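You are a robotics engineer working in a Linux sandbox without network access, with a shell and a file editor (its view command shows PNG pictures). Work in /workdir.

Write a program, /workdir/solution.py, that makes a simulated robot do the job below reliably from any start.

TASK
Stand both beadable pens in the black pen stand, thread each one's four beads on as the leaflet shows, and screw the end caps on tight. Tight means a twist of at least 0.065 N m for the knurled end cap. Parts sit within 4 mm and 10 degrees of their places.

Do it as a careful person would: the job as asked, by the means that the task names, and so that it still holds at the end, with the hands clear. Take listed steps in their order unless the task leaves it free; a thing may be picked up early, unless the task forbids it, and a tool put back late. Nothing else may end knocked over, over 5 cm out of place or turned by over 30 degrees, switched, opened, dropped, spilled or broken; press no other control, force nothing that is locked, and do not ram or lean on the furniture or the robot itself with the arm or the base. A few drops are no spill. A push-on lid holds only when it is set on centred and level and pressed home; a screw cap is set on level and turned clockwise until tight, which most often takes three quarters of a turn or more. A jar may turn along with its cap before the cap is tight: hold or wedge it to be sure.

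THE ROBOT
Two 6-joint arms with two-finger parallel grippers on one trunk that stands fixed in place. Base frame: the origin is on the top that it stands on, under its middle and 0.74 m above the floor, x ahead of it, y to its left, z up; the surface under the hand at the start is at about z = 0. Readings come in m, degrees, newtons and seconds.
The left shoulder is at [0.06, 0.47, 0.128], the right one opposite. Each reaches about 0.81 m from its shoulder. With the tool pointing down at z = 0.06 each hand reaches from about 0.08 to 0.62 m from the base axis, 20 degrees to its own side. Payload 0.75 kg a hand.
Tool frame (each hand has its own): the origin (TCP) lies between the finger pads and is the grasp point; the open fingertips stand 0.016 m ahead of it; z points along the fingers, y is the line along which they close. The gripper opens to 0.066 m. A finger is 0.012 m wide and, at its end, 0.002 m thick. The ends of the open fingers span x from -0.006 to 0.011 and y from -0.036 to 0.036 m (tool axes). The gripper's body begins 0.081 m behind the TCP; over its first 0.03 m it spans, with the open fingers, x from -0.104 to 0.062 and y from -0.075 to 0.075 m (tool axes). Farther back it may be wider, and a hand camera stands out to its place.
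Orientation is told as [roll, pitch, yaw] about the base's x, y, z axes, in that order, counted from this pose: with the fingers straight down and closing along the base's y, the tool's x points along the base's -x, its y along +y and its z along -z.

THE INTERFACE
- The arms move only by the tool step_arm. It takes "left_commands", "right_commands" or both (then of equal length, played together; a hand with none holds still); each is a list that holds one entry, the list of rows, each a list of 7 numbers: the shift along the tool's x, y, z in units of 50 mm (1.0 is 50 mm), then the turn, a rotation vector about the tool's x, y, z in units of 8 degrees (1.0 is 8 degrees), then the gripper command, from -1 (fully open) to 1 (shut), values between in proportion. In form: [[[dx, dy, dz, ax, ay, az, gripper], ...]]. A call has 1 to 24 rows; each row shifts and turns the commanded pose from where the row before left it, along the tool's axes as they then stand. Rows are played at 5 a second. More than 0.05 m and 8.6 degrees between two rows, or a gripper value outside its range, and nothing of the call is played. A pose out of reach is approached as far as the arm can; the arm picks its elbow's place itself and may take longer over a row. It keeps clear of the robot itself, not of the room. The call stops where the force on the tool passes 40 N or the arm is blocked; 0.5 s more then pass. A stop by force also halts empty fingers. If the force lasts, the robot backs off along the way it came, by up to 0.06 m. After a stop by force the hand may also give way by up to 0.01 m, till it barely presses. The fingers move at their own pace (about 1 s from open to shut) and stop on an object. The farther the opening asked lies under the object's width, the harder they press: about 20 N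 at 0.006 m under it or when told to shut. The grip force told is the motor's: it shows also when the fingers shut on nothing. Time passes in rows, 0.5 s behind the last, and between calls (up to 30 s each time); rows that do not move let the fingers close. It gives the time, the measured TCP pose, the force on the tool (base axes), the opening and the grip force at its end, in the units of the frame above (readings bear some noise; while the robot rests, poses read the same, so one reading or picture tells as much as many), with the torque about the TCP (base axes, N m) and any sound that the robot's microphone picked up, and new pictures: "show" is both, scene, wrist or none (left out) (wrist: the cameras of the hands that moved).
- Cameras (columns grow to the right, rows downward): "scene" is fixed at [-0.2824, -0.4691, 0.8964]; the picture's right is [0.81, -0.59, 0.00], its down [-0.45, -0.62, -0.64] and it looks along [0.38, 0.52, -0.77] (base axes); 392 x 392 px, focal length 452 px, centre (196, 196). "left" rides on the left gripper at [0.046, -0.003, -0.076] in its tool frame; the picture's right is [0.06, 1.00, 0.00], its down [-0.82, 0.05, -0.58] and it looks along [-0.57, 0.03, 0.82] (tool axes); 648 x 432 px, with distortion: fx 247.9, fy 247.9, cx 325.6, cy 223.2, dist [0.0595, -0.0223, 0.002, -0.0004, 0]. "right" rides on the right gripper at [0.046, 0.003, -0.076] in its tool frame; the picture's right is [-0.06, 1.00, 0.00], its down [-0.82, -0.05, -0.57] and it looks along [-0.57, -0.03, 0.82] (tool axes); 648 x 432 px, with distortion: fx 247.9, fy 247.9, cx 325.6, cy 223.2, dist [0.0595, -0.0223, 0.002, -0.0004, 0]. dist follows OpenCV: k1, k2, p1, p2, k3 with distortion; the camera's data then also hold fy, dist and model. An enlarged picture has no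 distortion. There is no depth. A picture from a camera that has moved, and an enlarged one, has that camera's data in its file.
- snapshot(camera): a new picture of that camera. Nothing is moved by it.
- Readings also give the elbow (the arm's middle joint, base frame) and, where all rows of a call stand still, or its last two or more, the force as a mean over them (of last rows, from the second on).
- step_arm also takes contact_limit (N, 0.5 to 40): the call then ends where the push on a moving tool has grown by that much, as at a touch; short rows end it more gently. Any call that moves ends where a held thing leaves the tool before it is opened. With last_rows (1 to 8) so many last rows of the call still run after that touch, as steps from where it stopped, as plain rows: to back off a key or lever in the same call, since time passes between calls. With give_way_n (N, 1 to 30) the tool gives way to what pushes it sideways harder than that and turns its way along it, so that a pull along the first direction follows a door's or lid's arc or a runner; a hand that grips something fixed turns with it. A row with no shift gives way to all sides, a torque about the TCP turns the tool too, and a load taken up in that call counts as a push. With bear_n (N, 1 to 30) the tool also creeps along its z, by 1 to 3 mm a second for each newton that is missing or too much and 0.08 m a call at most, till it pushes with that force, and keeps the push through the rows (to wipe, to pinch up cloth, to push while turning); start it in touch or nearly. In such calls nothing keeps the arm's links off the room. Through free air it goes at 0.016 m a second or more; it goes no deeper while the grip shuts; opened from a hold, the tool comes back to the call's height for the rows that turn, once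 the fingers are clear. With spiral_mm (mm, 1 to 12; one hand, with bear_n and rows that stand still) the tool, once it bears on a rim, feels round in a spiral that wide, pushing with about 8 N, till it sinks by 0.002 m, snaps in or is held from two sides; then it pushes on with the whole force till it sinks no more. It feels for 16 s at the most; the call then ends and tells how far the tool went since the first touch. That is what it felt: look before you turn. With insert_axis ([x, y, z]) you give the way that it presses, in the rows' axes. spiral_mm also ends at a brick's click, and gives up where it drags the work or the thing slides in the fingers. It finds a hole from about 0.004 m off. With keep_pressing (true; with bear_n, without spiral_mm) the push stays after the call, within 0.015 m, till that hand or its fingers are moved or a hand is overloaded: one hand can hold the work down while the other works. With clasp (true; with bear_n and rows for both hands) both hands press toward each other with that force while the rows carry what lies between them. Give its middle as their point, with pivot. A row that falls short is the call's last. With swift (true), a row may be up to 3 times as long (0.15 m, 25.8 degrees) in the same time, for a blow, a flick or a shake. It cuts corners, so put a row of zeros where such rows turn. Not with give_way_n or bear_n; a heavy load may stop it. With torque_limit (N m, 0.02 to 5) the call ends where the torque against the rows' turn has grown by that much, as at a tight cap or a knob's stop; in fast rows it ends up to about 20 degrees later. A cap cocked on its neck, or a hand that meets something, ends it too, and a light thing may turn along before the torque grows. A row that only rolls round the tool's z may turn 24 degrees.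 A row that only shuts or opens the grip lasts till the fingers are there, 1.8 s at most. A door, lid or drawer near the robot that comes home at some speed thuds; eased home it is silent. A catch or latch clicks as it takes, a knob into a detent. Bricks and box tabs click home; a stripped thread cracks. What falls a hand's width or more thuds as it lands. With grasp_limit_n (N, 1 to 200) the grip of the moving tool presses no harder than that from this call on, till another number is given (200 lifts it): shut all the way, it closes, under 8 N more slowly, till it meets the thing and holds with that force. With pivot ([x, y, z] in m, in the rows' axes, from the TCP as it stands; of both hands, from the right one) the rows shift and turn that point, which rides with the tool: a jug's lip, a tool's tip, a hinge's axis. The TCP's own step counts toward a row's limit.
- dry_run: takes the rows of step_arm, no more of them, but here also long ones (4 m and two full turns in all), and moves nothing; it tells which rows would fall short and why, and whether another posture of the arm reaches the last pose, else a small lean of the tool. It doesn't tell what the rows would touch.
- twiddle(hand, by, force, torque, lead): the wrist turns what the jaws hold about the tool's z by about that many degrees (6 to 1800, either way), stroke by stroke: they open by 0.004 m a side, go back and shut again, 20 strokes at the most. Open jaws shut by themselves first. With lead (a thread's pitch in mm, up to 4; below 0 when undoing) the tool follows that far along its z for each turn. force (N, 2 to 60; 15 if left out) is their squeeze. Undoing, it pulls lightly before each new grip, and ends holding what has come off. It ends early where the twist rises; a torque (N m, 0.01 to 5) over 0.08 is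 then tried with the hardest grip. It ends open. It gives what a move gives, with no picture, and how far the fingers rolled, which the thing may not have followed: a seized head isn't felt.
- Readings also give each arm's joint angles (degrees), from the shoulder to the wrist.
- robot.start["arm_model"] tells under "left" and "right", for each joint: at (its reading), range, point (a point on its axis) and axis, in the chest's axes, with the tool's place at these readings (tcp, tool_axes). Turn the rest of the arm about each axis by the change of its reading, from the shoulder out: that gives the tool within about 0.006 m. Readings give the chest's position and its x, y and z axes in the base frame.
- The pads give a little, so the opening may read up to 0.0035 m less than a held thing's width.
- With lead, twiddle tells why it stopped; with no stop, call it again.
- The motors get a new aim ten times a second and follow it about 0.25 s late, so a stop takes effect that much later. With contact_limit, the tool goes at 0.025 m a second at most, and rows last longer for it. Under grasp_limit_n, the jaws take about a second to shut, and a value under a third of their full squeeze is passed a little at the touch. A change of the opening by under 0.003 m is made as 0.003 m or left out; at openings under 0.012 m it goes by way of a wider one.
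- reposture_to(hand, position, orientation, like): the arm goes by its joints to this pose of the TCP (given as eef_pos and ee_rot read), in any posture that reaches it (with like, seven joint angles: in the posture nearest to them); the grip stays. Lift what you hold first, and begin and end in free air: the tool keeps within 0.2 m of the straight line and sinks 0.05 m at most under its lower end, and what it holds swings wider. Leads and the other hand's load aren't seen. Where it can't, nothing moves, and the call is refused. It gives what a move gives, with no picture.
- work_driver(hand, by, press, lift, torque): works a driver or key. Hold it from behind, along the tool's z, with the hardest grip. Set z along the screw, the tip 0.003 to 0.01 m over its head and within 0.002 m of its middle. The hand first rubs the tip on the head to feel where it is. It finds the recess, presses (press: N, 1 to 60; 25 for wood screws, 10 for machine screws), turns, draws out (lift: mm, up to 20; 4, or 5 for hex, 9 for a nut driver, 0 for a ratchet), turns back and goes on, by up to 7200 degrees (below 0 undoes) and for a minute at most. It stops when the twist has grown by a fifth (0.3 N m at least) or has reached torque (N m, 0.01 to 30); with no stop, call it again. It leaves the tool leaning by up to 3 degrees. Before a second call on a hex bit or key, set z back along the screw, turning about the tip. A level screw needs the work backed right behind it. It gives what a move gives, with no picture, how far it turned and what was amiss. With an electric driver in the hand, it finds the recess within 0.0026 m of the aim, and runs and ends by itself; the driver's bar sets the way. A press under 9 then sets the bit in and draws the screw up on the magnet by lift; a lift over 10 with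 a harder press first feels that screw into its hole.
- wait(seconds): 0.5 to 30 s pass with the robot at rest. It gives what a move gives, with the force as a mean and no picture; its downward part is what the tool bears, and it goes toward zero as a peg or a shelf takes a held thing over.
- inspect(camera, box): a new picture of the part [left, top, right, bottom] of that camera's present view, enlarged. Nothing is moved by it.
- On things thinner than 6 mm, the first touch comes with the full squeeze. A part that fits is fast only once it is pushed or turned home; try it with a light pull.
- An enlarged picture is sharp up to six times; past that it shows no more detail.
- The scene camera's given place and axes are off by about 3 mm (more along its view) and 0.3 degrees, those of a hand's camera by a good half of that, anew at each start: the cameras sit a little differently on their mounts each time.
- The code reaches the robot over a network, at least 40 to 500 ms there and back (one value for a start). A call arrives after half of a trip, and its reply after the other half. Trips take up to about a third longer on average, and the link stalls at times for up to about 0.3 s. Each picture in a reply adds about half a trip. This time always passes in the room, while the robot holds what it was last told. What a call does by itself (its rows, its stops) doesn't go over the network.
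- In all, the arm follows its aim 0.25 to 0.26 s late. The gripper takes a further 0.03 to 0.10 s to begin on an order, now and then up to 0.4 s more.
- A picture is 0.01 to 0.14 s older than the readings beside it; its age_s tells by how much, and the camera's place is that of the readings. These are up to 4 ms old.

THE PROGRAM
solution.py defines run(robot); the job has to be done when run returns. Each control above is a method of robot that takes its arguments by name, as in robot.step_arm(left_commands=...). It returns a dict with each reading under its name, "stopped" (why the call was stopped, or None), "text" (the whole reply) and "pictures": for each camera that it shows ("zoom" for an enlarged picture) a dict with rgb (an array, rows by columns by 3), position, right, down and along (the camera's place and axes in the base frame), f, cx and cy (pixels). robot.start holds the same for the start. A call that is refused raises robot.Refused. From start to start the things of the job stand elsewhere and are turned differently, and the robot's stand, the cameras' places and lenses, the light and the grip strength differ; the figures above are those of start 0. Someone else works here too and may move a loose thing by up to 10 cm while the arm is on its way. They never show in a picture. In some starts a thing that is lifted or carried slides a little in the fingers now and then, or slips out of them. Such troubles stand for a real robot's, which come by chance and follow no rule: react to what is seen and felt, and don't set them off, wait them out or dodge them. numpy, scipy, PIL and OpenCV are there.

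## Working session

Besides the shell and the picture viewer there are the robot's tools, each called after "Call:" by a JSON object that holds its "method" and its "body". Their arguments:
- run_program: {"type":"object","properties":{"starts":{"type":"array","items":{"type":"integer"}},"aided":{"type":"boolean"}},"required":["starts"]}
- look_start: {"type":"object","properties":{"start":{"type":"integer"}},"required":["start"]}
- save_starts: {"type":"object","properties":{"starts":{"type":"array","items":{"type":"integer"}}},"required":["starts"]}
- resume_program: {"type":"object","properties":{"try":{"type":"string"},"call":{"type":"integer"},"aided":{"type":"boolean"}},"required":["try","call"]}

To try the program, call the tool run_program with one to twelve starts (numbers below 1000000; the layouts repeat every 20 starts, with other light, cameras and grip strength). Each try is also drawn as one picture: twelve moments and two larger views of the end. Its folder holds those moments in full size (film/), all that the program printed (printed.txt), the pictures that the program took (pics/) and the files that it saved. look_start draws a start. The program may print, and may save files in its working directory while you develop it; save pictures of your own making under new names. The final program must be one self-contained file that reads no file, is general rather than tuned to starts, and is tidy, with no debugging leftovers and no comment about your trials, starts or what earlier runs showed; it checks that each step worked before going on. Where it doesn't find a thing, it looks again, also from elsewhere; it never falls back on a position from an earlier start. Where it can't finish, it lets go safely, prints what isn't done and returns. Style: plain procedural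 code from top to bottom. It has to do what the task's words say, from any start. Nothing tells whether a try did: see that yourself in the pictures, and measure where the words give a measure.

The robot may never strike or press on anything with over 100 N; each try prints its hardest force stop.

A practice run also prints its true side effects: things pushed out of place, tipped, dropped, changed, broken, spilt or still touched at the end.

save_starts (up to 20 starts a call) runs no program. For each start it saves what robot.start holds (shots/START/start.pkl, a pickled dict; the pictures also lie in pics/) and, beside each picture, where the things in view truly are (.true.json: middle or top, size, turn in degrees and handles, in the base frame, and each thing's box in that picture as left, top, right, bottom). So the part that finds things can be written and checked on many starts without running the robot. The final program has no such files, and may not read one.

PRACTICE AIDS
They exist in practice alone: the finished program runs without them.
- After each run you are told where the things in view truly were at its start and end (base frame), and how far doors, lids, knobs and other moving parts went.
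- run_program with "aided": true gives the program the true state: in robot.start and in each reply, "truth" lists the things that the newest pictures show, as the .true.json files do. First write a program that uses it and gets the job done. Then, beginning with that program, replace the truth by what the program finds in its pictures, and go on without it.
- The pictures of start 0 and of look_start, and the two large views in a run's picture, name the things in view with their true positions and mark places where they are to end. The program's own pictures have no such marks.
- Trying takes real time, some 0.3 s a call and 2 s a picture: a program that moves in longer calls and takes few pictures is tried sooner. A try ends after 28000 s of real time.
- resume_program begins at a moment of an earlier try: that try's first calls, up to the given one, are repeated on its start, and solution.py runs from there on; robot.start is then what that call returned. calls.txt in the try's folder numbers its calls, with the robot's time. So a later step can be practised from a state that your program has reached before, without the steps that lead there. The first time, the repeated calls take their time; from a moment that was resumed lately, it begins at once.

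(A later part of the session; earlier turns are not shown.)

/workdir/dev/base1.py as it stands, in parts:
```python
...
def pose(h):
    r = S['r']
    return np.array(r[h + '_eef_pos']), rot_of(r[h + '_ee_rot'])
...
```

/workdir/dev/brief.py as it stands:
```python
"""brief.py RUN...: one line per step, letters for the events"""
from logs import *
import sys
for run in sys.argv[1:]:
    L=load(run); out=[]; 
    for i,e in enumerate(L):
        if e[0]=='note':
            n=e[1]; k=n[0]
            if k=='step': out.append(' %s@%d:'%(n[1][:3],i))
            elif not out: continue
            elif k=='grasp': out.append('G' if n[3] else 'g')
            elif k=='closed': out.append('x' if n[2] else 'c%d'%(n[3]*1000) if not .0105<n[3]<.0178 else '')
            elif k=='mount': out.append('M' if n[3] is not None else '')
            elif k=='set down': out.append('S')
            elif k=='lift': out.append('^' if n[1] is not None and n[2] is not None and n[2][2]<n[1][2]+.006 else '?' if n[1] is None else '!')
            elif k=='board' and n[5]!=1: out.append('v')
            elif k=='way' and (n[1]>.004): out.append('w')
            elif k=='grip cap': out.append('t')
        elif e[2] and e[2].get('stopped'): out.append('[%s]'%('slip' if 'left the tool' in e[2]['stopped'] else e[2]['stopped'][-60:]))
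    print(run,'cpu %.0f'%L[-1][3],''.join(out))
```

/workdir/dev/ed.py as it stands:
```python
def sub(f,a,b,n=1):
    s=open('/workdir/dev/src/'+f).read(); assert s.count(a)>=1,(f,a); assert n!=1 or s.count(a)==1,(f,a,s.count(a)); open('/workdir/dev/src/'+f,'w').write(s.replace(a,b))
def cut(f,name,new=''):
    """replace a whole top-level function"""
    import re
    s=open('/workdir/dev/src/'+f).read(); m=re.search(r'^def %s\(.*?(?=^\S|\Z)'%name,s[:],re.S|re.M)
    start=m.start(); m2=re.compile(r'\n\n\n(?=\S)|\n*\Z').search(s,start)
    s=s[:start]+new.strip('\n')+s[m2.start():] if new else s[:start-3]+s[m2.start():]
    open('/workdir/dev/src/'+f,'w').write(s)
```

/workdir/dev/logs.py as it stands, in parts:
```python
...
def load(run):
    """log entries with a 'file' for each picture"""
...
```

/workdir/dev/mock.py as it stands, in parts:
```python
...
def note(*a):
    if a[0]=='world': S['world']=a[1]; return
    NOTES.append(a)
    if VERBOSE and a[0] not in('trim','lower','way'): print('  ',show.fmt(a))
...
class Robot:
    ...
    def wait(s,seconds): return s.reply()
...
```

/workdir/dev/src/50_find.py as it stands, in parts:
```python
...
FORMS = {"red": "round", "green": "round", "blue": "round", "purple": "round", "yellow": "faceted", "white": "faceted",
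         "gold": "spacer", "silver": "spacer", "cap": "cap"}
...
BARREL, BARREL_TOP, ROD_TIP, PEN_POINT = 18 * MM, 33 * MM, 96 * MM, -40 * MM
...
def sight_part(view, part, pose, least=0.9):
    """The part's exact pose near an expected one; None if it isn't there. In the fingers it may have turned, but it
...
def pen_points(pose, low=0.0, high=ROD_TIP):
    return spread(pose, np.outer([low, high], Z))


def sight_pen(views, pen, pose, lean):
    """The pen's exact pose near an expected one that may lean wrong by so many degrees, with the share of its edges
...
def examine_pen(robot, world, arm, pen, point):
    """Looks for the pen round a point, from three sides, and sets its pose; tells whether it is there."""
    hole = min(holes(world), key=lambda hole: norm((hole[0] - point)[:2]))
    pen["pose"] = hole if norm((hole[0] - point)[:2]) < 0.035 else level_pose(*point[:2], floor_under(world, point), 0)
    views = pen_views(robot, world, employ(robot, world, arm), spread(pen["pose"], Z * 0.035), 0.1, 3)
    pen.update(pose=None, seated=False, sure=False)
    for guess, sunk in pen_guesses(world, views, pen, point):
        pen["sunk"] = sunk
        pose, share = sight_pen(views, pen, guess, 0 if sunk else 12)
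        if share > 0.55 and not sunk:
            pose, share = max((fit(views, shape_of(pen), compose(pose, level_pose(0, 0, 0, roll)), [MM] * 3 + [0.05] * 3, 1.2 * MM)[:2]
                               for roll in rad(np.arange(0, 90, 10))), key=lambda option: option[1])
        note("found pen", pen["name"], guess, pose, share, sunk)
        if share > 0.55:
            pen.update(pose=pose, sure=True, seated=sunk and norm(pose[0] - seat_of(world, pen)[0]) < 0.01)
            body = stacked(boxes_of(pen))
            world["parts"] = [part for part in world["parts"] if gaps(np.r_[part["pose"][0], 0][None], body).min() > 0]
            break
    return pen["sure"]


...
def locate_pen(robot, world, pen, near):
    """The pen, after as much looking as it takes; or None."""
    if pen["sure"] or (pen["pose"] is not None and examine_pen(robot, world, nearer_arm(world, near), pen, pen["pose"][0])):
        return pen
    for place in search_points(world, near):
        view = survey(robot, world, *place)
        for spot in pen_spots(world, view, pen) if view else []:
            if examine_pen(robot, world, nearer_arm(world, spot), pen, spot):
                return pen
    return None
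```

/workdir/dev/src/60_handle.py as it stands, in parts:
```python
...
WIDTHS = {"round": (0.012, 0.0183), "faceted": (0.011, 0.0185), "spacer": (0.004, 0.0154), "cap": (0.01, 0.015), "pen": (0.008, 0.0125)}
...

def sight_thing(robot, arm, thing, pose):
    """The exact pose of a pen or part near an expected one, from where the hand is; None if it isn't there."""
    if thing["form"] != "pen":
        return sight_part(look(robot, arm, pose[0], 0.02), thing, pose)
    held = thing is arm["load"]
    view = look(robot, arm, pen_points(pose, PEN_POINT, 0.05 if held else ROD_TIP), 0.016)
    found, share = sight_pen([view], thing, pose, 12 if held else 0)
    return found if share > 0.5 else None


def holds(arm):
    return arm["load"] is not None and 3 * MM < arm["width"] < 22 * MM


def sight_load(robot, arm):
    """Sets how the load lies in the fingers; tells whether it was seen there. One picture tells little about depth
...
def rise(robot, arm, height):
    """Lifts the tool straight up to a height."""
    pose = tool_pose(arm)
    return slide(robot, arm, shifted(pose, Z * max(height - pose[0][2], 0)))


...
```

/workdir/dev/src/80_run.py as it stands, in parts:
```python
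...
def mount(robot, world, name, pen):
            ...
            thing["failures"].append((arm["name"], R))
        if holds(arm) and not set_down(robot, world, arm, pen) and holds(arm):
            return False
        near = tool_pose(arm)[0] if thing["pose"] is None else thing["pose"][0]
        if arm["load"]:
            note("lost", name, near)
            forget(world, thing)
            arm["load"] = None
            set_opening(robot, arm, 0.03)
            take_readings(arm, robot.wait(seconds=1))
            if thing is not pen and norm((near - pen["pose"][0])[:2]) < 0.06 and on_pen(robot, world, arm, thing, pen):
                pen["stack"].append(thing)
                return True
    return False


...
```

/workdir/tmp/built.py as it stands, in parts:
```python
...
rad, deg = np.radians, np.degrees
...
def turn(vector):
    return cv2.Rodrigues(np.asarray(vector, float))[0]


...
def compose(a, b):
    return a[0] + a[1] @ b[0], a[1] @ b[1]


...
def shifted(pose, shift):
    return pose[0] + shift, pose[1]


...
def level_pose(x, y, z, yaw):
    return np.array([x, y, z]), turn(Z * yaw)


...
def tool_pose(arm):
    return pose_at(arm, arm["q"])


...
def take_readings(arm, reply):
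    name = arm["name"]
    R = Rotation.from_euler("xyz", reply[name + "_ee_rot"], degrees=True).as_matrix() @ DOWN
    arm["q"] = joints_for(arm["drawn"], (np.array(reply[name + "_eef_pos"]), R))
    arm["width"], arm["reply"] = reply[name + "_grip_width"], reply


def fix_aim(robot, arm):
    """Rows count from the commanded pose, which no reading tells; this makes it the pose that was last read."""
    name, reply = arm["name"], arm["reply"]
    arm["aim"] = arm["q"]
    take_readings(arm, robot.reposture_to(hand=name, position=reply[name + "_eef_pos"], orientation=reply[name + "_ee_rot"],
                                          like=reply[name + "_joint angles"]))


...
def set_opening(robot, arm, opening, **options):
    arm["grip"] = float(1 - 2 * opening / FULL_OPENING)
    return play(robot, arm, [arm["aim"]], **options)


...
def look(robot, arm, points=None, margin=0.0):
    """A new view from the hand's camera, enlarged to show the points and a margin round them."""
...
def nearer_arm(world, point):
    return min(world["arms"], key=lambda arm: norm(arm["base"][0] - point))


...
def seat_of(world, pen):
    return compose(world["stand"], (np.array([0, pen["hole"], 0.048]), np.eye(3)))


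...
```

Call:
{"method": "run_program", "body": {"starts": [0,1,2,3,4,5], "aided": true}}

```text
start 0: the program ran to its end; ended at 272 s after 152 calls; force stops 0; side effects: none; picture: runs/037_start0/film.png
truly, at the start (base frame, m): black pen stand middle [0.121, 0.001, 0.024], turned -95.0 degrees; pink beadable pen middle [0.158, 0.185, 0.078], turned -90.0 degrees; purple round bead middle [0.113, -0.216, 0.014], turned -174.0 degrees; white faceted bead middle [0.182, -0.121, 0.013], turned -64.0 degrees; red round bead middle [0.123, 0.206, 0.014], turned 73.0 degrees; teal beadable pen middle [0.158, -0.195, 0.078], turned -90.0 degrees; blue round bead middle [0.168, 0.274, 0.008], turned -170.0 degrees; yellow faceted bead middle [0.076, 0.253, 0.013], turned 33.0 degrees; silver spacer bead middle [0.121, -0.258, 0.01], turned -110.0 degrees; green round bead middle [0.0, -0.159, 0.008], turned -26.0 degrees; knurled end cap middle [0.014, -0.26, 0.013], turned 138.0 degrees; pink t-shirt middle [0.362, -0.461, 0.026], its own corners (two of the hem, then the upper outer ends) [[0.38, -0.468, 0.001], [0.346, -0.41, 0.001], [0.324, -0.374, 0.005], [0.429, -0.534, 0.001]], the middle of its top edge [0.362, -0.346, 0.001], 24% lying open; bead board middle [0.1, -0.195, 0.025], turned -90.0 degrees; bead board middle [0.1, 0.185, 0.025], turned -90.0 degrees
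truly, at the end (base frame, m): black pen stand middle [0.121, 0.001, 0.024], turned -95.0 degrees; pink beadable pen middle [0.125, 0.04, 0.076], turned 175.0 degrees; purple round bead middle [0.113, -0.217, 0.014], turned -174.0 degrees; white faceted bead middle [0.182, -0.122, 0.013], turned -64.0 degrees; red round bead middle [0.123, 0.206, 0.014], turned 73.0 degrees; teal beadable pen middle [0.118, -0.039, 0.076], turned -96.0 degrees; blue round bead middle [0.168, 0.274, 0.008], turned -170.0 degrees; yellow faceted bead middle [0.076, 0.253, 0.013], turned 33.0 degrees; silver spacer bead middle [0.121, -0.259, 0.01], turned -110.0 degrees; green round bead middle [0.0, -0.159, 0.008], turned -26.0 degrees; knurled end cap middle [0.014, -0.261, 0.013], turned 138.0 degrees; pink t-shirt middle [0.362, -0.461, 0.026], its own corners (two of the hem, then the upper outer ends) [[0.38, -0.468, 0.001], [0.346, -0.41, 0.001], [0.324, -0.374, 0.005], [0.429, -0.534, 0.001]], the middle of its top edge [0.362, -0.346, 0.001], 24% lying open; bead board middle [0.1, -0.196, 0.025], turned -90.0 degrees; bead board middle [0.1, 0.185, 0.025], turned -90.0 degrees
Both pens are beaded and their caps are tight.

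start 1: the program ran to its end; ended at 251 s after 180 calls; force stops 0; side effects: none; picture: runs/037_start1/film.png
truly, at the start (base frame, m): black pen stand middle [0.248, -0.017, 0.024], turned 94.0 degrees; pink beadable pen middle [0.258, 0.185, 0.078], turned -90.0 degrees; purple round bead middle [0.156, -0.298, 0.008], turned 25.0 degrees; gold spacer bead middle [0.101, 0.202, 0.004], turned -1.0 degrees; red round bead middle [0.23, 0.237, 0.014], turned -86.0 degrees; teal beadable pen middle [0.258, -0.195, 0.078], turned -90.0 degrees; blue round bead middle [0.185, 0.254, 0.014], turned -121.0 degrees; yellow faceted bead middle [0.141, 0.261, 0.013], turned 75.0 degrees; silver spacer bead middle [0.299, -0.123, 0.004], turned 13.0 degrees; green round bead middle [0.264, -0.257, 0.014], turned 162.0 degrees; knurled end cap middle [0.159, 0.171, 0.013], turned 10.0 degrees; beaded pens leaflet middle [0.461, -0.016, 0.133], turned -94.0 degrees; bead board middle [0.2, 0.185, 0.025], turned -90.0 degrees; bead board middle [0.2, -0.195, 0.025], turned -90.0 degrees; pink t-shirt middle [0.462, -0.461, 0.026], its own corners (two of the hem, then the upper outer ends) [[0.48, -0.468, 0.001], [0.446, -0.41, 0.001], [0.424, -0.374, 0.005], [0.529, -0.534, 0.001]], the middle of its top edge [0.461, -0.346, 0.001], 24% lying open
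truly, at the end (base frame, m): black pen stand middle [0.248, -0.017, 0.024], turned 94.0 degrees; pink beadable pen middle [0.245, 0.023, 0.076], turned -86.0 degrees; purple round bead middle [0.156, -0.298, 0.008], turned 25.0 degrees; gold spacer bead middle [0.101, 0.202, 0.004], turned -1.0 degrees; red round bead middle [0.229, 0.237, 0.014], turned -86.0 degrees; teal beadable pen middle [0.251, -0.057, 0.076], turned -87.0 degrees; blue round bead middle [0.184, 0.254, 0.014], turned -121.0 degrees; yellow faceted bead middle [0.14, 0.261, 0.013], turned 75.0 degrees; silver spacer bead middle [0.299, -0.123, 0.004], turned 13.0 degrees; green round bead middle [0.264, -0.259, 0.014], turned 161.0 degrees; knurled end cap middle [0.158, 0.171, 0.013], turned 10.0 degrees; pink t-shirt middle [0.462, -0.461, 0.026], its own corners (two of the hem, then the upper outer ends) [[0.48, -0.468, 0.001], [0.446, -0.41, 0.001], [0.424, -0.374, 0.005], [0.529, -0.534, 0.001]], the middle of its top edge [0.461, -0.346, 0.001], 24% lying open; bead board middle [0.199, 0.185, 0.025], turned -90.0 degrees; bead board middle [0.2, -0.196, 0.025], turned -90.0 degrees
Both pens are beaded and their caps are tight.

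start 2: the program ran to its end; ended at 422 s after 287 calls; force stops 0; side effects: none; picture: runs/037_start2/film.png
truly, at the start (base frame, m): black pen stand middle [0.218, -0.021, 0.024], turned -91.0 degrees; pink beadable pen middle [0.258, 0.185, 0.078], turned -90.0 degrees; purple round bead middle [0.14, -0.143, 0.014], turned -90.0 degrees; gold spacer bead middle [0.183, 0.273, 0.004], turned 146.0 degrees; white faceted bead middle [0.244, -0.125, 0.013], turned -125.0 degrees; red round bead middle [0.257, 0.235, 0.014], turned -162.0 degrees; teal beadable pen middle [0.258, -0.195, 0.078], turned -90.0 degrees; blue round bead middle [0.253, 0.096, 0.008], turned -111.0 degrees; yellow faceted bead middle [0.323, 0.184, 0.007], turned 114.0 degrees; silver spacer bead middle [0.25, -0.253, 0.01], turned 79.0 degrees; green round bead middle [0.182, -0.205, 0.014], turned -115.0 degrees; knurled end cap middle [0.226, 0.175, 0.013], turned 100.0 degrees; knurled end cap middle [0.195, -0.264, 0.013], turned 22.0 degrees; beaded pens leaflet middle [0.466, 0.079, 0.133], turned -94.0 degrees; bead board middle [0.2, 0.185, 0.025], turned -90.0 degrees; bead board middle [0.2, -0.195, 0.025], turned -90.0 degrees
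truly, at the end (base frame, m): black pen stand middle [0.218, -0.021, 0.024], turned -91.0 degrees; pink beadable pen middle [0.219, 0.02, 0.076], turned -91.0 degrees; purple round bead middle [0.14, -0.143, 0.014], turned -90.0 degrees; gold spacer bead middle [0.183, 0.273, 0.004], turned 146.0 degrees; white faceted bead middle [0.244, -0.125, 0.013], turned -125.0 degrees; red round bead middle [0.256, 0.236, 0.014], turned -162.0 degrees; teal beadable pen middle [0.218, -0.061, 0.076], turned 0.0 degrees; blue round bead middle [0.253, 0.096, 0.008], turned -111.0 degrees; yellow faceted bead middle [0.323, 0.184, 0.007], turned 114.0 degrees; silver spacer bead middle [0.25, -0.253, 0.01], turned 79.0 degrees; green round bead middle [0.182, -0.205, 0.014], turned -115.0 degrees; knurled end cap middle [0.225, 0.176, 0.013], turned 100.0 degrees; knurled end cap middle [0.195, -0.264, 0.013], turned 22.0 degrees; pink t-shirt middle [0.462, -0.461, 0.026], its own corners (two of the hem, then the upper outer ends) [[0.48, -0.468, 0.001], [0.446, -0.41, 0.001], [0.424, -0.374, 0.005], [0.529, -0.534, 0.001]], the middle of its top edge [0.462, -0.346, 0.001], 24% lying open; bead board middle [0.2, -0.195, 0.025], turned -90.0 degrees; bead board middle [0.199, 0.186, 0.025], turned -90.0 degrees
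Both pens are beaded and their caps are tight.

start 3: the program ran to its end; ended at 479 s after 251 calls; force stops 0; side effects: none; picture: runs/037_start3/film.png
truly, at the start (base frame, m): black pen stand middle [0.157, -0.042, 0.024], turned -101.0 degrees; pink beadable pen middle [0.208, 0.135, 0.078], turned -90.0 degrees; purple round bead middle [0.15, -0.222, 0.014], turned 45.0 degrees; white faceted bead middle [0.142, -0.317, 0.013], turned 165.0 degrees; teal beadable pen middle [0.208, -0.245, 0.078], turned -90.0 degrees; blue round bead middle [0.104, 0.102, 0.014], turned 31.0 degrees; yellow faceted bead middle [0.227, 0.078, 0.013], turned 121.0 degrees; silver spacer bead middle [0.234, -0.178, 0.01], turned -80.0 degrees; green round bead middle [0.035, -0.191, 0.008], turned -115.0 degrees; knurled end cap middle [0.176, 0.081, 0.013], turned 149.0 degrees; knurled end cap middle [0.137, -0.263, 0.013], turned 96.0 degrees; pink t-shirt middle [0.413, -0.511, 0.026], its own corners (two of the hem, then the upper outer ends) [[0.43, -0.518, 0.001], [0.396, -0.46, 0.001], [0.374, -0.424, 0.006], [0.479, -0.584, 0.001]], the middle of its top edge [0.412, -0.396, 0.005], 24% lying open; beaded pens leaflet middle [0.397, -0.183, 0.133], turned -98.0 degrees; folded teal t-shirt middle [0.346, 0.828, 0.031], turned -89.0 degrees; folded purple t-shirt middle [0.353, 0.829, 0.01], turned -91.0 degrees; bead board middle [0.15, -0.245, 0.025], turned -90.0 degrees
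truly, at the end (base frame, m): black pen stand middle [0.157, -0.042, 0.024], turned -101.0 degrees; pink beadable pen middle [0.164, -0.003, 0.076], turned -10.0 degrees; purple round bead middle [0.15, -0.224, 0.014], turned 45.0 degrees; white faceted bead middle [0.144, -0.321, 0.013], turned 166.0 degrees; teal beadable pen middle [0.149, -0.081, 0.076], turned 169.0 degrees; blue round bead middle [0.258, 0.159, 0.014], turned 39.0 degrees; silver spacer bead middle [0.234, -0.179, 0.01], turned -80.0 degrees; green round bead middle [0.035, -0.191, 0.008], turned -115.0 degrees; knurled end cap middle [0.137, -0.265, 0.013], turned 97.0 degrees; pink t-shirt middle [0.413, -0.511, 0.026], its own corners (two of the hem, then the upper outer ends) [[0.43, -0.518, 0.001], [0.396, -0.46, 0.001], [0.374, -0.424, 0.006], [0.479, -0.584, 0.001]], the middle of its top edge [0.412, -0.396, 0.005], 24% lying open; bead board middle [0.15, -0.247, 0.025], turned -90.0 degrees; beaded pens leaflet middle [0.397, -0.183, 0.133], turned -98.0 degrees; bead board middle [0.299, 0.198, 0.025], turned -83.0 degrees
Both pens are beaded and their caps are tight.

start 4: the program ran to its end; ended at 286 s after 185 calls; force stops 0; side effects: none; picture: runs/037_start4/film.png
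truly, at the start (base frame, m): black pen stand middle [0.265, -0.04, 0.024], turned -84.0 degrees; pink beadable pen middle [0.308, 0.135, 0.078], turned -90.0 degrees; purple round bead middle [0.276, -0.216, 0.014], turned 7.0 degrees; gold spacer bead middle [0.344, 0.221, 0.004], turned -157.0 degrees; white faceted bead middle [0.299, -0.305, 0.013], turned -113.0 degrees; red round bead middle [0.292, 0.066, 0.014], turned -163.0 degrees; teal beadable pen middle [0.308, -0.245, 0.078], turned -90.0 degrees; blue round bead middle [0.244, 0.093, 0.014], turned 112.0 degrees; yellow faceted bead middle [0.163, 0.16, 0.013], turned 61.0 degrees; silver spacer bead middle [0.311, -0.198, 0.01], turned -104.0 degrees; green round bead middle [0.255, -0.286, 0.014], turned -68.0 degrees; knurled end cap middle [0.342, 0.043, 0.007], turned -139.0 degrees; knurled end cap middle [0.144, -0.221, 0.007], turned -82.0 degrees; beaded pens leaflet middle [0.505, -0.024, 0.133], turned -83.0 degrees; bead board middle [0.25, 0.135, 0.025], turned -90.0 degrees; bead board middle [0.25, -0.245, 0.025], turned -90.0 degrees
truly, at the end (base frame, m): black pen stand middle [0.265, -0.04, 0.024], turned -84.0 degrees; pink beadable pen middle [0.261, 0.0, 0.076], turned 6.0 degrees; purple round bead middle [0.275, -0.217, 0.014], turned 7.0 degrees; gold spacer bead middle [0.344, 0.221, 0.004], turned -157.0 degrees; white faceted bead middle [0.297, -0.306, 0.013], turned -113.0 degrees; red round bead middle [0.291, 0.066, 0.014], turned -163.0 degrees; teal beadable pen middle [0.269, -0.08, 0.076], turned 5.0 degrees; blue round bead middle [0.243, 0.093, 0.014], turned 112.0 degrees; yellow faceted bead middle [0.162, 0.16, 0.013], turned 61.0 degrees; silver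 spacer bead middle [0.31, -0.199, 0.01], turned -105.0 degrees; green round bead middle [0.253, -0.287, 0.014], turned -68.0 degrees; knurled end cap middle [0.342, 0.043, 0.007], turned -139.0 degrees; knurled end cap middle [0.144, -0.221, 0.007], turned -82.0 degrees; pink t-shirt middle [0.512, -0.511, 0.026], its own corners (two of the hem, then the upper outer ends) [[0.53, -0.518, 0.001], [0.496, -0.46, 0.001], [0.474, -0.424, 0.005], [0.579, -0.584, 0.001]], the middle of its top edge [0.511, -0.396, 0.001], 24% lying open; bead board middle [0.249, -0.246, 0.025], turned -90.0 degrees; bead board middle [0.249, 0.135, 0.025], turned -90.0 degrees
Both pens are beaded and their caps are tight.

start 5: the program ran to its end; ended at 512 s after 287 calls; force stops 0; side effects: none; picture: runs/037_start5/film.png
truly, at the start (base frame, m): black pen stand middle [0.227, -0.051, 0.024], turned -76.0 degrees; pink beadable pen middle [0.258, 0.135, 0.078], turned -90.0 degrees; purple round bead middle [0.204, -0.292, 0.014], turned 116.0 degrees; gold spacer bead middle [0.28, 0.057, 0.01], turned 148.0 degrees; white faceted bead middle [0.145, -0.273, 0.013], turned -112.0 degrees; red round bead middle [0.246, 0.194, 0.014], turned 43.0 degrees; teal beadable pen middle [0.258, -0.245, 0.078], turned -90.0 degrees; blue round bead middle [0.172, 0.178, 0.014], turned 59.0 degrees; yellow faceted bead middle [0.191, 0.246, 0.007], turned -112.0 degrees; silver spacer bead middle [0.152, -0.199, 0.01], turned 115.0 degrees; green round bead middle [0.252, -0.313, 0.014], turned 28.0 degrees; knurled end cap middle [0.301, 0.113, 0.007], turned -87.0 degrees; knurled end cap middle [0.091, -0.27, 0.007], turned 77.0 degrees; bead board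 middle [0.2, -0.245, 0.025], turned -90.0 degrees; pink t-shirt middle [0.462, -0.511, 0.026], its own corners (two of the hem, then the upper outer ends) [[0.48, -0.518, 0.001], [0.446, -0.46, 0.001], [0.424, -0.424, 0.005], [0.529, -0.584, 0.001]], the middle of its top edge [0.462, -0.396, 0.001], 24% lying open; beaded pens leaflet middle [0.454, -0.147, 0.133], turned -97.0 degrees
truly, at the end (base frame, m): black pen stand middle [0.227, -0.051, 0.024], turned -77.0 degrees; pink beadable pen middle [0.217, -0.013, 0.076], turned -77.0 degrees; purple round bead middle [0.203, -0.292, 0.014], turned 115.0 degrees; gold spacer bead middle [0.237, 0.076, 0.01], turned 151.0 degrees; white faceted bead middle [0.144, -0.273, 0.013], turned -113.0 degrees; red round bead middle [0.197, 0.212, 0.014], turned 45.0 degrees; teal beadable pen middle [0.236, -0.09, 0.076], turned -76.0 degrees; yellow faceted bead middle [0.191, 0.246, 0.007], turned -112.0 degrees; silver spacer bead middle [0.151, -0.199, 0.01], turned 115.0 degrees; green round bead middle [0.251, -0.313, 0.014], turned 28.0 degrees; knurled end cap middle [0.301, 0.113, 0.007], turned -87.0 degrees; knurled end cap middle [0.091, -0.27, 0.007], turned 77.0 degrees; pink t-shirt middle [0.462, -0.511, 0.026], its own corners (two of the hem, then the upper outer ends) [[0.48, -0.518, 0.001], [0.446, -0.46, 0.001], [0.424, -0.424, 0.005], [0.529, -0.584, 0.001]], the middle of its top edge [0.462, -0.396, 0.001], 24% lying open; bead board middle [0.199, -0.245, 0.025], turned -90.0 degrees; beaded pens leaflet middle [0.454, -0.147, 0.133], turned -97.0 degrees; bead board middle [0.154, 0.15, 0.025], turned -87.0 degrees
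Both pens are beaded and their caps are tight.
```

```bash
cd /workdir/dev; python3 brief.py 037_start{0,1,2,3,4,5}; python3 show.py 037_start3 130 600 -,trim,spot,way,pen,lower | head -70
```

```text
037_start0 cpu 28  pin@129:GM tea@211:GM
037_start1 cpu 35  pin@128:GvGM tea@255:GM
037_start2 cpu 72  pin@133:GvvGM tea@298:GMMMMSvvGM
037_start3 cpu 61  pin@131:GvvGM tea@287:GMvGSGM
037_start4 cpu 38  pin@129:GvGM tea@263:GMv
037_start5 cpu 62  pin@133:GvvGM tea@322:GMvGSGM
131 c79 t139 step pink pink
132 c79 t139 grasp pink cost 0.60 left (202.4 130.4 76.0) yaw-165 p-0 open 32
146 c87 t170 closed pink False w11.2 (2.6 0.4 26.8) lean0 skew-2
148 c88 t172 drop pink [200. 130. 103.]
153 c91 t177 mount pink left None holds False
155 c91 t177 LOST pink (200.9 129.7 105.4)
162 c96 t187 board left moved (-0.9 1.1 0.1) turned [-0.   0.1  0.6] share 0.92 score 0.67
181 c106 t204 found pen pink guess (227.5 149.2 -0.2) t37/az70 -> (229.9 147.2 -4.3) t42/az54 roll 78 share 0.20 sunk False
183 c106 t204 found pen pink guess (234.4 167.6 25.9) t143/az-110 -> (227.2 172.4 27.5) t137/az-98 roll 61 share 0.21 sunk False
187 c108 t210 board left moved (1.1 -0.8 0.1) turned [0.  0.  0.1] share 0.07 score 0.14
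218 c124 t232 found pen pink guess (354.9 198.5 51.1) t1/az177 -> (354.6 198.5 50.2) t0/az-152 roll 1 share 0.60 sunk False
219 c124 t232 grasp pink cost 0.60 left (351.9 197.1 76.2) yaw-152 p-0 open 32
235 c134 t257 closed pink False w10.8 (3.2 0.2 29.3) lean-1 skew-1
239 c136 t260 load pink (3.1 -1.6 26.1) lean-0 skew-1 w10.8
241 c136 t260 mount pink left yaw-81 p-0 holds True
246 c138 t264 load pink (4.2 -0.4 24.9) lean-0 skew-1 w10.8
248 c139 t264 stand 0.00 0.97 (153.1 -46.9 -0.6)
285 c158 t296 found pen pink guess (160.7 -7.6 48.0) t0/az0 -> (160.1 -7.0 47.2) t0/az-106 roll 79 share 0.91 sunk True
287 c158 t296 step teal teal
288 c158 t296 grasp teal cost 0.39 right (203.6 -251.1 76.0) yaw-90 p-0 open 32
306 c168 t317 closed teal False w10.8 (2.4 -0.4 25.2) lean1 skew1
310 c170 t319 load teal (2.1 0.9 24.5) lean2 skew-0 w10.8
312 c170 t319 mount teal right yaw79 p2 holds True
315 c171 t324 drop teal [ 181. -144.  146.]
320 c174 t329 mount teal right None holds False
322 c174 t329 LOST teal (181.3 -142.6 143.8)
329 c179 t335 board right moved (0.2 0.0 0.4) turned [-0.3  0.1 -0.1] share 0.92 score 0.57
356 c193 t357 found pen teal guess (87.1 -157.9 11.2) t83/az-17 -> (85.5 -155.7 7.7) t85/az-14 roll 57 share 0.35 sunk False
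358 c193 t357 found pen teal guess (90.6 -159.0 11.6) t97/az163 -> (90.7 -158.5 10.1) t94/az164 roll 90 share 0.78 sunk False
359 c193 t357 grasp teal cost 14.42 right (68.7 -150.6 18.7) yaw149 p20 open 25
372 c200 t377 closed teal False w11.2 (18.6 -3.2 14.3) lean-76 skew14
376 c202 t379 load teal (18.0 0.7 14.4) lean-75 skew-1 w11.2
378 c202 t379 mount teal right None holds True
379 c202 t379 set down teal cost 10.12 (-9.9 -277.2 17.9) yaw15 p20
401 c216 t412 found pen teal guess (-30.8 -282.7 10.4) t89/az14 -> (-31.1 -282.6 9.9) t91/az14 roll 20 share 0.77 sunk False
402 c216 t412 grasp teal cost 3.41 right (-9.9 -276.4 17.1) yaw-151 p-50 open 32
414 c222 t426 closed teal False w11.2 (-8.2 -1.9 22.9) lean40 skew10
418 c224 t428 load teal (-7.7 0.6 21.5) lean40 skew-0 w11.2
420 c224 t428 mount teal right yaw-20 p40 holds True
427 c228 t438 load teal (-7.4 0.0 22.2) lean39 skew-0 w11.2
429 c229 t438 stand 0.00 0.86 (153.8 -44.7 -1.0)
466 c249 t470 found pen teal guess (146.1 -84.0 48.0) t0/az0 -> (145.7 -84.1 47.8) t0/az148 roll 79 share 0.90 sunk True
cpu 61 pictures 100
```

```bash
cd /workdir/dev; python3 show.py 037_start5 130 600 -,trim,spot,way,pen,lower | head -80
```

```text
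133 c81 t142 step pink pink
134 c81 t142 grasp pink cost 0.70 left (261.8 135.0 76.0) yaw-0 p-0 open 32
147 c88 t166 closed pink False w11.0 (2.9 -0.2 25.9) lean0 skew1
149 c89 t168 drop pink [263. 134. 115.]
154 c92 t172 mount pink left None holds False
156 c92 t172 LOST pink (263.2 133.8 116.7)
163 c97 t183 board left moved (1.5 1.4 1.5) turned [-0.1  0.5  0.3] share 0.95 score 0.63
194 c114 t206 found pen pink guess (221.1 149.3 59.4) t143/az-12 -> (219.7 147.7 64.9) t157/az-7 roll 65 share 0.27 sunk False
196 c114 t206 found pen pink guess (224.1 148.6 55.2) t37/az168 -> (216.6 150.3 49.3) t27/az175 roll 88 share 0.27 sunk False
198 c114 t206 found pen pink guess (222.0 149.1 51.0) t0/az-90 -> (217.4 151.0 48.1) t1/az-51 roll 87 share 0.44 sunk False
202 c116 t215 board left moved (-47.0 13.7 0.0) turned [ 0.4 -0.   2.1] share 0.96 score 0.56
238 c136 t243 found pen pink guess (213.6 151.8 50.0) t0/az0 -> (213.8 151.8 49.7) t0/az91 roll 3 share 0.77 sunk True
239 c136 t243 grasp pink cost 0.70 left (213.8 148.8 75.7) yaw-89 p-0 open 32
254 c145 t260 closed pink False w10.6 (1.8 -0.0 26.0) lean1 skew-1
258 c147 t262 load pink (1.9 -1.8 26.3) lean-5 skew-1 w10.6
260 c147 t262 mount pink left yaw-80 p-5 holds True
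265 c149 t265 load pink (0.7 -1.8 23.9) lean2 skew-1 w10.6
267 c150 t265 stand 0.00 0.90 (228.1 -53.2 -0.4)
320 c178 t307 found pen pink guess (218.6 -14.3 48.0) t0/az0 -> (218.3 -12.9 47.4) t0/az155 roll 14 share 0.73 sunk True
322 c178 t307 step teal teal
323 c178 t307 grasp teal cost 0.48 right (262.1 -240.8 76.0) yaw45 p-0 open 32
340 c187 t326 closed teal False w11.0 (2.2 -0.3 25.4) lean-2 skew-0
344 c189 t328 load teal (2.4 -0.6 24.5) lean-2 skew-0 w11.0
346 c189 t328 mount teal right yaw59 p-2 holds True
349 c190 t330 drop teal [ 263. -200.  143.]
354 c193 t335 mount teal right None holds False
356 c193 t335 LOST teal (262.9 -198.3 141.2)
363 c198 t342 board right moved (-1.0 -0.4 0.8) turned [-0.4  0.1 -0. ] share 0.91 score 0.51
393 c215 t367 found pen teal guess (287.3 -135.0 10.6) t96/az50 -> (287.1 -134.4 9.1) t96/az50 roll 46 share 0.66 sunk False
394 c215 t367 grasp teal cost 6.21 right (297.3 -121.6 19.3) yaw-145 p-10 open 32
411 c224 t387 closed teal False w11.0 (-13.7 4.1 14.0) lean86 skew-15
415 c226 t388 load teal (-14.9 -0.2 13.8) lean82 skew0 w11.0
417 c226 t388 mount teal right None holds True
418 c226 t388 set down teal cost 4.33 (17.6 -167.3 21.3) yaw-165 p-10
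443 c243 t425 found pen teal guess (-1.7 -172.5 9.3) t92/az14 -> (-1.4 -171.9 8.9) t97/az13 roll 39 share 0.67 sunk False
444 c243 t425 grasp teal cost 3.93 right (20.1 -167.1 17.7) yaw-167 p-50 open 32
462 c254 t460 closed teal False w10.6 (-7.7 -0.1 23.7) lean45 skew-4
466 c256 t462 load teal (-7.8 -0.9 23.2) lean44 skew1 w10.6
468 c256 t462 mount teal right yaw177 p44 holds True
475 c260 t470 load teal (-8.4 -0.5 24.2) lean44 skew1 w10.6
477 c261 t470 stand 0.00 0.88 (228.6 -48.4 -0.9)
524 c286 t507 found pen teal guess (237.4 -87.4 48.0) t0/az0 -> (238.5 -87.7 46.7) t0/az-107 roll 13 share 0.71 sunk True
cpu 62 pictures 106
```

```bash
cd /workdir/dev; python3 show.py 037_start2 130 700 -,trim,spot,way,lower | cut -c1-170 | head -80; python3 show.py 037_start4 263 700 -,trim,spot,way,lower,pen | cut -c1-170| head -30; python3 show.py 037_start0 129 700 drop,'found pen' | cut -c1-170| head -30
```

```text
133 c81 t120 step pink pink
134 c81 t120 grasp pink cost 0.53 left (251.1 185.0 76.0) yaw-165 p-0 open 32
140 c85 t138 pen pink n=1 (252.7 185.5 48.0) t0/az-121 share 0.80 moved (-1.3 -0.3 -2.0)
150 c90 t145 closed pink False w10.9 (2.6 -0.8 29.0) lean-1 skew-2
152 c91 t146 drop pink [252. 182. 135.]
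157 c94 t150 mount pink left None holds False
159 c94 t150 LOST pink (251.6 181.7 136.2)
167 c100 t161 board left moved (0.3 0.0 0.9) turned [-0.1  0.2  0. ] share 0.86 score 0.50
193 c114 t178 pen pink n=3 (251.1 206.6 54.2) t25/az-78 share 0.29 moved (-5.2 -3.3 -3.3)
194 c114 t178 found pen pink guess (256.2 209.9 57.6) t33/az-82 -> (251.1 206.6 54.2) t25/az-78 roll 3 share 0.29 sunk False
195 c114 t178 pen pink n=3 (251.9 210.1 55.0) t147/az99 share 0.21 moved (-3.7 -4.0 4.0)
196 c114 t178 found pen pink guess (255.6 214.2 50.9) t147/az98 -> (251.9 210.1 55.0) t147/az99 roll 14 share 0.21 sunk False
197 c114 t178 pen pink n=3 (251.3 208.3 53.4) t11/az-76 share 0.29 moved (-5.6 2.6 -3.6)
198 c114 t178 found pen pink guess (256.9 205.7 57.0) t0/az-90 -> (251.3 208.3 53.4) t11/az-76 roll 89 share 0.29 sunk False
202 c116 t185 board left moved (-1.0 0.1 -0.0) turned [0.5 0.  0. ] share 0.98 score 0.82
226 c129 t199 pen pink n=3 (255.2 186.0 51.3) t0/az137 share 0.83 moved (1.2 -0.0 1.3)
227 c129 t199 found pen pink guess (254.0 186.0 50.0) t0/az0 -> (255.2 186.0 51.3) t0/az137 roll 1 share 0.83 sunk True
228 c129 t199 grasp pink cost 0.53 left (256.1 183.1 77.3) yaw-73 p-0 open 32
235 c134 t210 pen pink n=1 (255.4 184.6 48.9) t0/az-60 share 0.78 moved (0.2 -1.4 -2.4)
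245 c139 t217 closed pink False w10.8 (0.9 0.2 26.7) lean1 skew-0
248 c141 t219 pen pink n=1 (254.6 184.0 111.1) t1/az-75 share 0.88 moved (-0.9 -0.4 1.7)
249 c141 t219 load pink (0.5 -1.0 25.6) lean1 skew-0 w10.8
251 c141 t219 mount pink left yaw-75 p1 holds True
255 c143 t222 pen pink n=1 (214.3 21.1 114.0) t1/az99 share 0.82 moved (-0.2 -0.2 1.3)
256 c143 t222 load pink (0.1 -1.2 24.8) lean1 skew-0 w10.8
258 c144 t222 stand 0.00 0.79 (216.0 -21.2 -0.1)
295 c164 t248 pen pink n=3 (215.5 20.3 49.1) t0/az-11 share 0.86 moved (-0.7 1.5 1.1)
296 c164 t248 found pen pink guess (216.3 18.8 48.0) t0/az0 -> (215.5 20.3 49.1) t0/az-11 roll 90 share 0.86 sunk True
298 c164 t248 step teal teal
299 c164 t248 grasp teal cost 0.55 right (257.4 -190.9 76.0) yaw60 p-0 open 32
307 c169 t259 pen teal n=1 (256.1 -190.9 50.0) t0/az-156 share 0.78 moved (0.2 2.5 0.0)
315 c173 t265 closed teal False w11.1 (1.2 0.1 23.9) lean3 skew0
318 c175 t267 pen teal n=1 (255.6 -192.1 113.1) t0/az-178 share 0.84 moved (0.2 -0.6 0.1)
319 c175 t267 load teal (1.5 -0.4 23.9) lean2 skew0 w11.1
321 c175 t267 mount teal right yaw59 p2 holds True
325 c177 t270 pen teal n=1 (215.2 -61.2 111.3) t0/az-162 share 0.88 moved (0.1 0.4 0.9)
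326 c177 t270 load teal (1.0 -0.3 23.3) lean2 skew0 w11.1
328 c178 t270 stand 0.00 0.88 (215.6 -17.4 -0.8)
338 c182 t275 drop teal [217. -54. 109.]
345 c186 t280 mount teal right yaw59 p2 holds True
349 c188 t281 pen teal n=1 (210.8 -61.9 107.3) t4/az113 share 0.38 moved (-4.4 -5.5 -5.2)
351 c188 t281 mount teal right yaw-31 p2 holds True
355 c190 t285 pen teal n=1 (206.8 -52.6 106.5) t7/az-35 share 0.33 moved (-7.3 4.1 -5.7)
357 c190 t285 mount teal right yaw59 p2 holds True
361 c192 t289 pen teal n=1 (211.3 -62.4 106.5) t3/az114 share 0.34 moved (-3.8 -5.2 -5.3)
362 c192 t289 set down teal cost 10.19 (338.4 -345.9 41.7) yaw120 p-50
383 c206 t312 pen teal n=3 (316.1 -305.6 10.2) t97/az-61 share 0.52 moved (-0.9 -0.2 -1.1)
384 c206 t312 found pen teal guess (317.0 -305.4 11.3) t94/az-63 -> (316.1 -305.6 10.2) t97/az-61 roll 32 share 0.52 sunk False
385 c206 t312 pen teal n=3 (320.9 -309.4 7.9) t79/az121 share 0.35 moved (2.0 -0.3 -3.1)
386 c206 t312 found pen teal guess (318.9 -309.2 11.0) t86/az117 -> (320.9 -309.4 7.9) t79/az121 roll 26 share 0.35 sunk False
390 c208 t318 board right moved (-0.2 -0.2 -0.1) turned [ 0. -0.  0.] share 1.00 score 0.28
423 c226 t338 pen teal n=3 (316.3 -305.9 10.0) t95/az-61 share 0.55 moved (-0.8 -0.4 -1.4)
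424 c226 t338 found pen teal guess (317.1 -305.4 11.4) t94/az-63 -> (316.3 -305.9 10.0) t95/az-61 roll 31 share 0.55 sunk False
425 c226 t338 pen teal n=3 (318.1 -309.1 10.5) t88/az116 share 0.40 moved (-1.1 0.3 -0.6)
426 c226 t338 found pen teal guess (319.2 -309.5 11.0) t86/az117 -> (318.1 -309.1 10.5) t88/az116 roll 25 share 0.40 sunk False
430 c228 t344 board right moved (-0.0 -0.9 -0.2) turned [-0.1  0.3 -0.2] share 0.97 score 0.41
458 c243 t359 pen teal n=3 (317.0 -305.7 9.4) t94/az-62 share 0.57 moved (0.4 -0.1 -1.6)
459 c243 t359 found pen teal guess (316.6 -305.6 11.0) t95/az-62 -> (317.1 -305.7 9.6) t94/az-62 roll 28 share 0.69 sunk False
460 c243 t359 grasp teal cost 3.32 right (327.4 -325.3 17.2) yaw118 p-50 open 32
465 c246 t366 pen teal n=1 (317.7 -306.3 10.2) t94/az-62 share 0.73 moved (0.6 -0.6 0.6)
490 c258 t378 closed teal False w11.1 (-6.5 0.6 23.8) lean42 skew-5
493 c260 t379 pen teal n=1 (317.3 -306.0 66.5) t94/az-68 share 0.87 moved (0.6 0.4 0.9)
494 c260 t379 load teal (-7.3 -0.7 23.4) lean42 skew1 w11.1
496 c260 t379 mount teal right yaw-175 p42 holds True
503 c265 t390 pen teal n=1 (215.3 -57.3 112.2) t0/az98 share 0.88 moved (1.1 -0.6 -1.5)
504 c265 t390 load teal (-7.1 0.0 24.4) lean42 skew0 w11.1
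506 c266 t390 stand 0.00 0.84 (215.8 -18.0 -1.1)
542 c286 t416 pen teal n=3 (215.5 -57.8 47.4) t0/az-175 share 0.63 moved (-0.1 0.2 -0.6)
543 c286 t416 found pen teal guess (215.6 -58.0 48.0) t0/az0 -> (215.5 -57.8 47.4) t0/az-175 roll 90 share 0.63 sunk True
cpu 72 pictures 120
263 c145 t222 step teal teal
264 c145 t222 grasp teal cost 0.55 right (301.4 -247.3 76.0) yaw-30 p-0 open 32
280 c154 t239 closed teal False w11.1 (2.3 0.4 24.6) lean0 skew-1
284 c156 t241 load teal (2.4 -0.2 24.1) lean1 skew-1 w11.1
286 c156 t241 mount teal right yaw65 p1 holds True
291 c158 t246 load teal (2.1 0.4 23.9) lean1 skew-1 w11.1
293 c159 t246 stand 0.00 0.87 (257.5 -40.2 -0.2)
303 c163 t252 drop teal [262. -78. 104.]
310 c167 t257 mount teal right None holds False
312 c167 t257 LOST teal (261.4 -79.1 121.1)
319 c172 t266 board right moved (-0.9 -1.2 -0.5) turned [ 0.1 -0.1 -0.1] share 0.89 score 0.58
342 c184 t280 found pen teal guess (261.4 -80.0 48.0) t0/az0 -> (260.9 -81.6 50.0) t0/az25 roll 6 share 0.70 sunk True
cpu 38 pictures 78
209 c116 t203 found pen pink guess (127.0 38.3 48.0) t0/az0 -> (126.6 38.6 46.7) t0/az98 roll 85 share 0.70 sunk True
279 c150 t264 found pen teal guess (120.2 -39.3 48.0) t0/az0 -> (119.7 -39.6 47.0) t1/az-43 roll 85 share 0.75 sunk True
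cpu 28 pictures 58
```

```bash
cd /workdir/dev; python3 - <<'E'
from ed import *
cut('60_handle.py','holds','''
def holds(arm):
    narrowest, widest = WIDTHS[arm["load"]["form"]] if arm["load"] else (0, 0)
    return narrowest < arm["width"] < widest
''')
cut('60_handle.py','sight_thing','''
def sight_thing(robot, arm, thing, pose):
    """The exact pose of a pen or part near an expected one, from where the hand is; None if it isn't there."""
    if thing["form"] != "pen":
        return sight_part(look(robot, arm, pose[0], 0.02), thing, pose)
    held = thing is arm["load"]
    view = look(robot, arm, pen_points(pose, PEN_POINT, 0.05 if held else ROD_TIP), 0.016)
    for slid in (0, -0.01, 0.01) if held else (0,):
        found, share = sight_pen([view], thing, shifted(pose, pose[1][:, 2] * slid), 12 if held else 0)
        if share > 0.5:
            return found
    return None
''')
sub('50_find.py','if share > 0.55 and not sunk:','if share > 0.45 and not sunk:')
sub('50_find.py','''    if pen["sure"] or (pen["pose"] is not None and examine_pen(robot, world, nearer_arm(world, near), pen, pen["pose"][0])):''','''    if pen["sure"] or examine_pen(robot, world, nearer_arm(world, near), pen, near):''')
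sub('80_run.py','''            set_opening(robot, arm, 0.03)
            take_readings(arm, robot.wait(seconds=1))
''','''            set_opening(robot, arm, 0.03)
            take_readings(arm, robot.wait(seconds=1))
            if thing is pen:
                rise(robot, arm, 0.19)
''')
E
sed -n '/^def mount/,/^def note_pens/p' src/80_run.py; python3 - <<'E'
# widths read while carrying, per form
from lib import *
import glob, os, collections
W=collections.defaultdict(list)
for d in sorted(glob.glob('../runs/0[23]*')):
    run=os.path.basename(d)
    if int(run[:3]) not in (23,26,27,35,37) or not os.path.exists(d+'/log.pkl'): continue
    L=pickle.load(open(d+'/log.pkl','rb')); name=None
    for e in L:
        if e[0]=='note':
            n=e[1]
            if n[0]=='load': name=n[1]; W[FORMS.get(name,'pen')].append(n[3])
            if n[0]=='lower' and name: W[FORMS.get(name,'pen')].append(n[3])
for f,w in W.items(): print(f,len(w),np.sort(w)[:6]*1000,np.sort(w)[-6:]*1000,WIDTHS[f])
E
```

```text
def mount(robot, world, name, pen):
    """Finds the pen or part of that name and puts it in its place, with whatever that takes; tells whether it did."""
    near, history = seat_of(world, pen)[0], {"failures": [], "places": [], "snags": []}
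    for _ in range(ATTEMPTS):
        thing = locate_pen(robot, world, pen, near) if name == pen["name"] else locate(robot, world, name, near)
        if not thing or thing.get("seated"):
            return bool(thing)
        near = thing["pose"][0]
        thing.update(history, sure=False)
        cost, choice = choose_grasp(world, thing, pen)
        note("grasp", thing["name"], cost, choice and (choice[0]["name"], *choice[1:]))
        if not choice:
            continue
        arm, pose, opening = choice
        if not pick(robot, world, thing, arm, pose, opening):
            if len(thing["snags"]) > 3:
                return False
            thing["failures"].append((arm["name"], pose[1]))
            survey(robot, world, near * [1, 1, 0], -0.35 * X)
            continue
        for _ in range(4):
            R = choose_mounting(world, arm, thing, thing["in_hand"], pen)[1] if holds(arm) else None
            note("mount", name, arm["name"], R, holds(arm))
            if R is None or (insert_pen if thing is pen else thread_part)(robot, world, arm, pen, R):
                break
            thing["failures"].append((arm["name"], R))
        if holds(arm) and not set_down(robot, world, arm, pen) and holds(arm):
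            return False
        near = tool_pose(arm)[0] if thing["pose"] is None else thing["pose"][0]
        if arm["load"]:
            note("lost", name, near)
            forget(world, thing)
            arm["load"] = None
            set_opening(robot, arm, 0.03)
            take_readings(arm, robot.wait(seconds=1))
            if thing is pen:
                rise(robot, arm, 0.19)
            if thing is not pen and norm((near - pen["pose"][0])[:2]) < 0.06 and on_pen(robot, world, arm, thing, pen):
                pen["stack"].append(thing)
                return True
    return False


def note_pens(world, views):
pen 522 [ 3.   3.1 10.6 10.6 10.6 10.6] [11.2 11.2 11.2 11.2 11.2 11.2] (0.008, 0.0125)
round 787 [15.6 15.6 15.7 15.7 15.7 15.7] [17.1 17.1 17.1 17.1 17.1 17.1] (0.012, 0.0183)
faceted 373 [16. 16. 16. 16. 16. 16.] [17.3 17.3 17.3 17.3 17.3 17.3] (0.011, 0.0185)
spacer 369 [13.2 13.2 13.2 13.2 13.2 13.2] [14.4 14.4 14.4 14.4 14.4 16.3] (0.004, 0.0154)
cap 338 [12.3 12.3 12.3 12.3 12.3 12.4] [13.5 13.5 13.5 13.5 13.5 13.6] (0.01, 0.015)
```

```bash
cd /workdir/dev; python3 - <<'E'
from ed import *
sub('80_run.py','''        near = tool_pose(arm)[0] if thing["pose"] is None else thing["pose"][0]
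''','''        near = (tool_pose(arm) if arm["load"] else thing["pose"] or seat_of(world, pen))[0]
''')
E
cat > f_mix.py <<'E'


# ---- fault injection (practice only) ----
_play, _rng, _todo = play, [], {}
def _random(robot):
    if not _rng:
        _rng.append(np.random.default_rng(int(robot.start["pictures"]["left"]["rgb"].sum())))
        names = list(_rng[0].permutation(list(FORMS)))
        _todo.update({name: "drop" for name in names[:3]}, **{names[3]: "stand"})
        pens = list(_rng[0].permutation(["pink", "teal"]))
        _todo.update({pens[0]: "yaw", pens[1]: _rng[0].choice(["drop", "stand"])})
    return _rng[0]
def play(robot, arm, aims, **options):
    load, rng = arm["load"], _random(robot)
    if load and holds(arm) and _todo.get(load["name"]) == "drop" and arm["grip"] > 0.9 and len(aims) > 2 and rng.random() < 0.5:
        del _todo[load["name"]]
        _play(robot, arm, aims[:rng.integers(2, len(aims) + 1)])
        note("drop", load["name"], np.round(tool_pose(arm)[0] * 1000))
        for grip in (0.2, 1.0):
            arm["grip"] = grip
            _play(robot, arm, [arm["aim"]])
        fix_aim(robot, arm)
        return "the held thing left the tool"
    return _play(robot, arm, aims, **options)
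_pick = pick
def pick(robot, world, thing, arm, pose, opening):
    done, rng = _pick(robot, world, thing, arm, pose, opening), _random(robot)
    if done and _todo.get(thing["name"]) == "stand":
        del _todo[thing["name"]]
        way = rng.uniform(0, 7)
        world["stand"] = compose(world["stand"], level_pose(0.05 * np.cos(way), 0.05 * np.sin(way), 0, rad(rng.uniform(-15, 15))))
        for pen in world["pens"]:
            if pen["seated"]: pen["pose"] = seat_of(world, pen)
        note("drop", "stand belief", world["stand"][0] * 1000)
    return done
_lower = lower
def lower(robot, arm, point, R, targets):
    if _todo.get(arm["load"]["name"]) == "yaw":
        del _todo[arm["load"]["name"]]
        R = turn(Z * rad(-42 * np.sign(arm["q"][5]))) @ R
        note("drop", "yaw")
    return _lower(robot, arm, point, R, targets)
E
sh build.sh f_mix.py
```

```text
unused [] lines 1945
```

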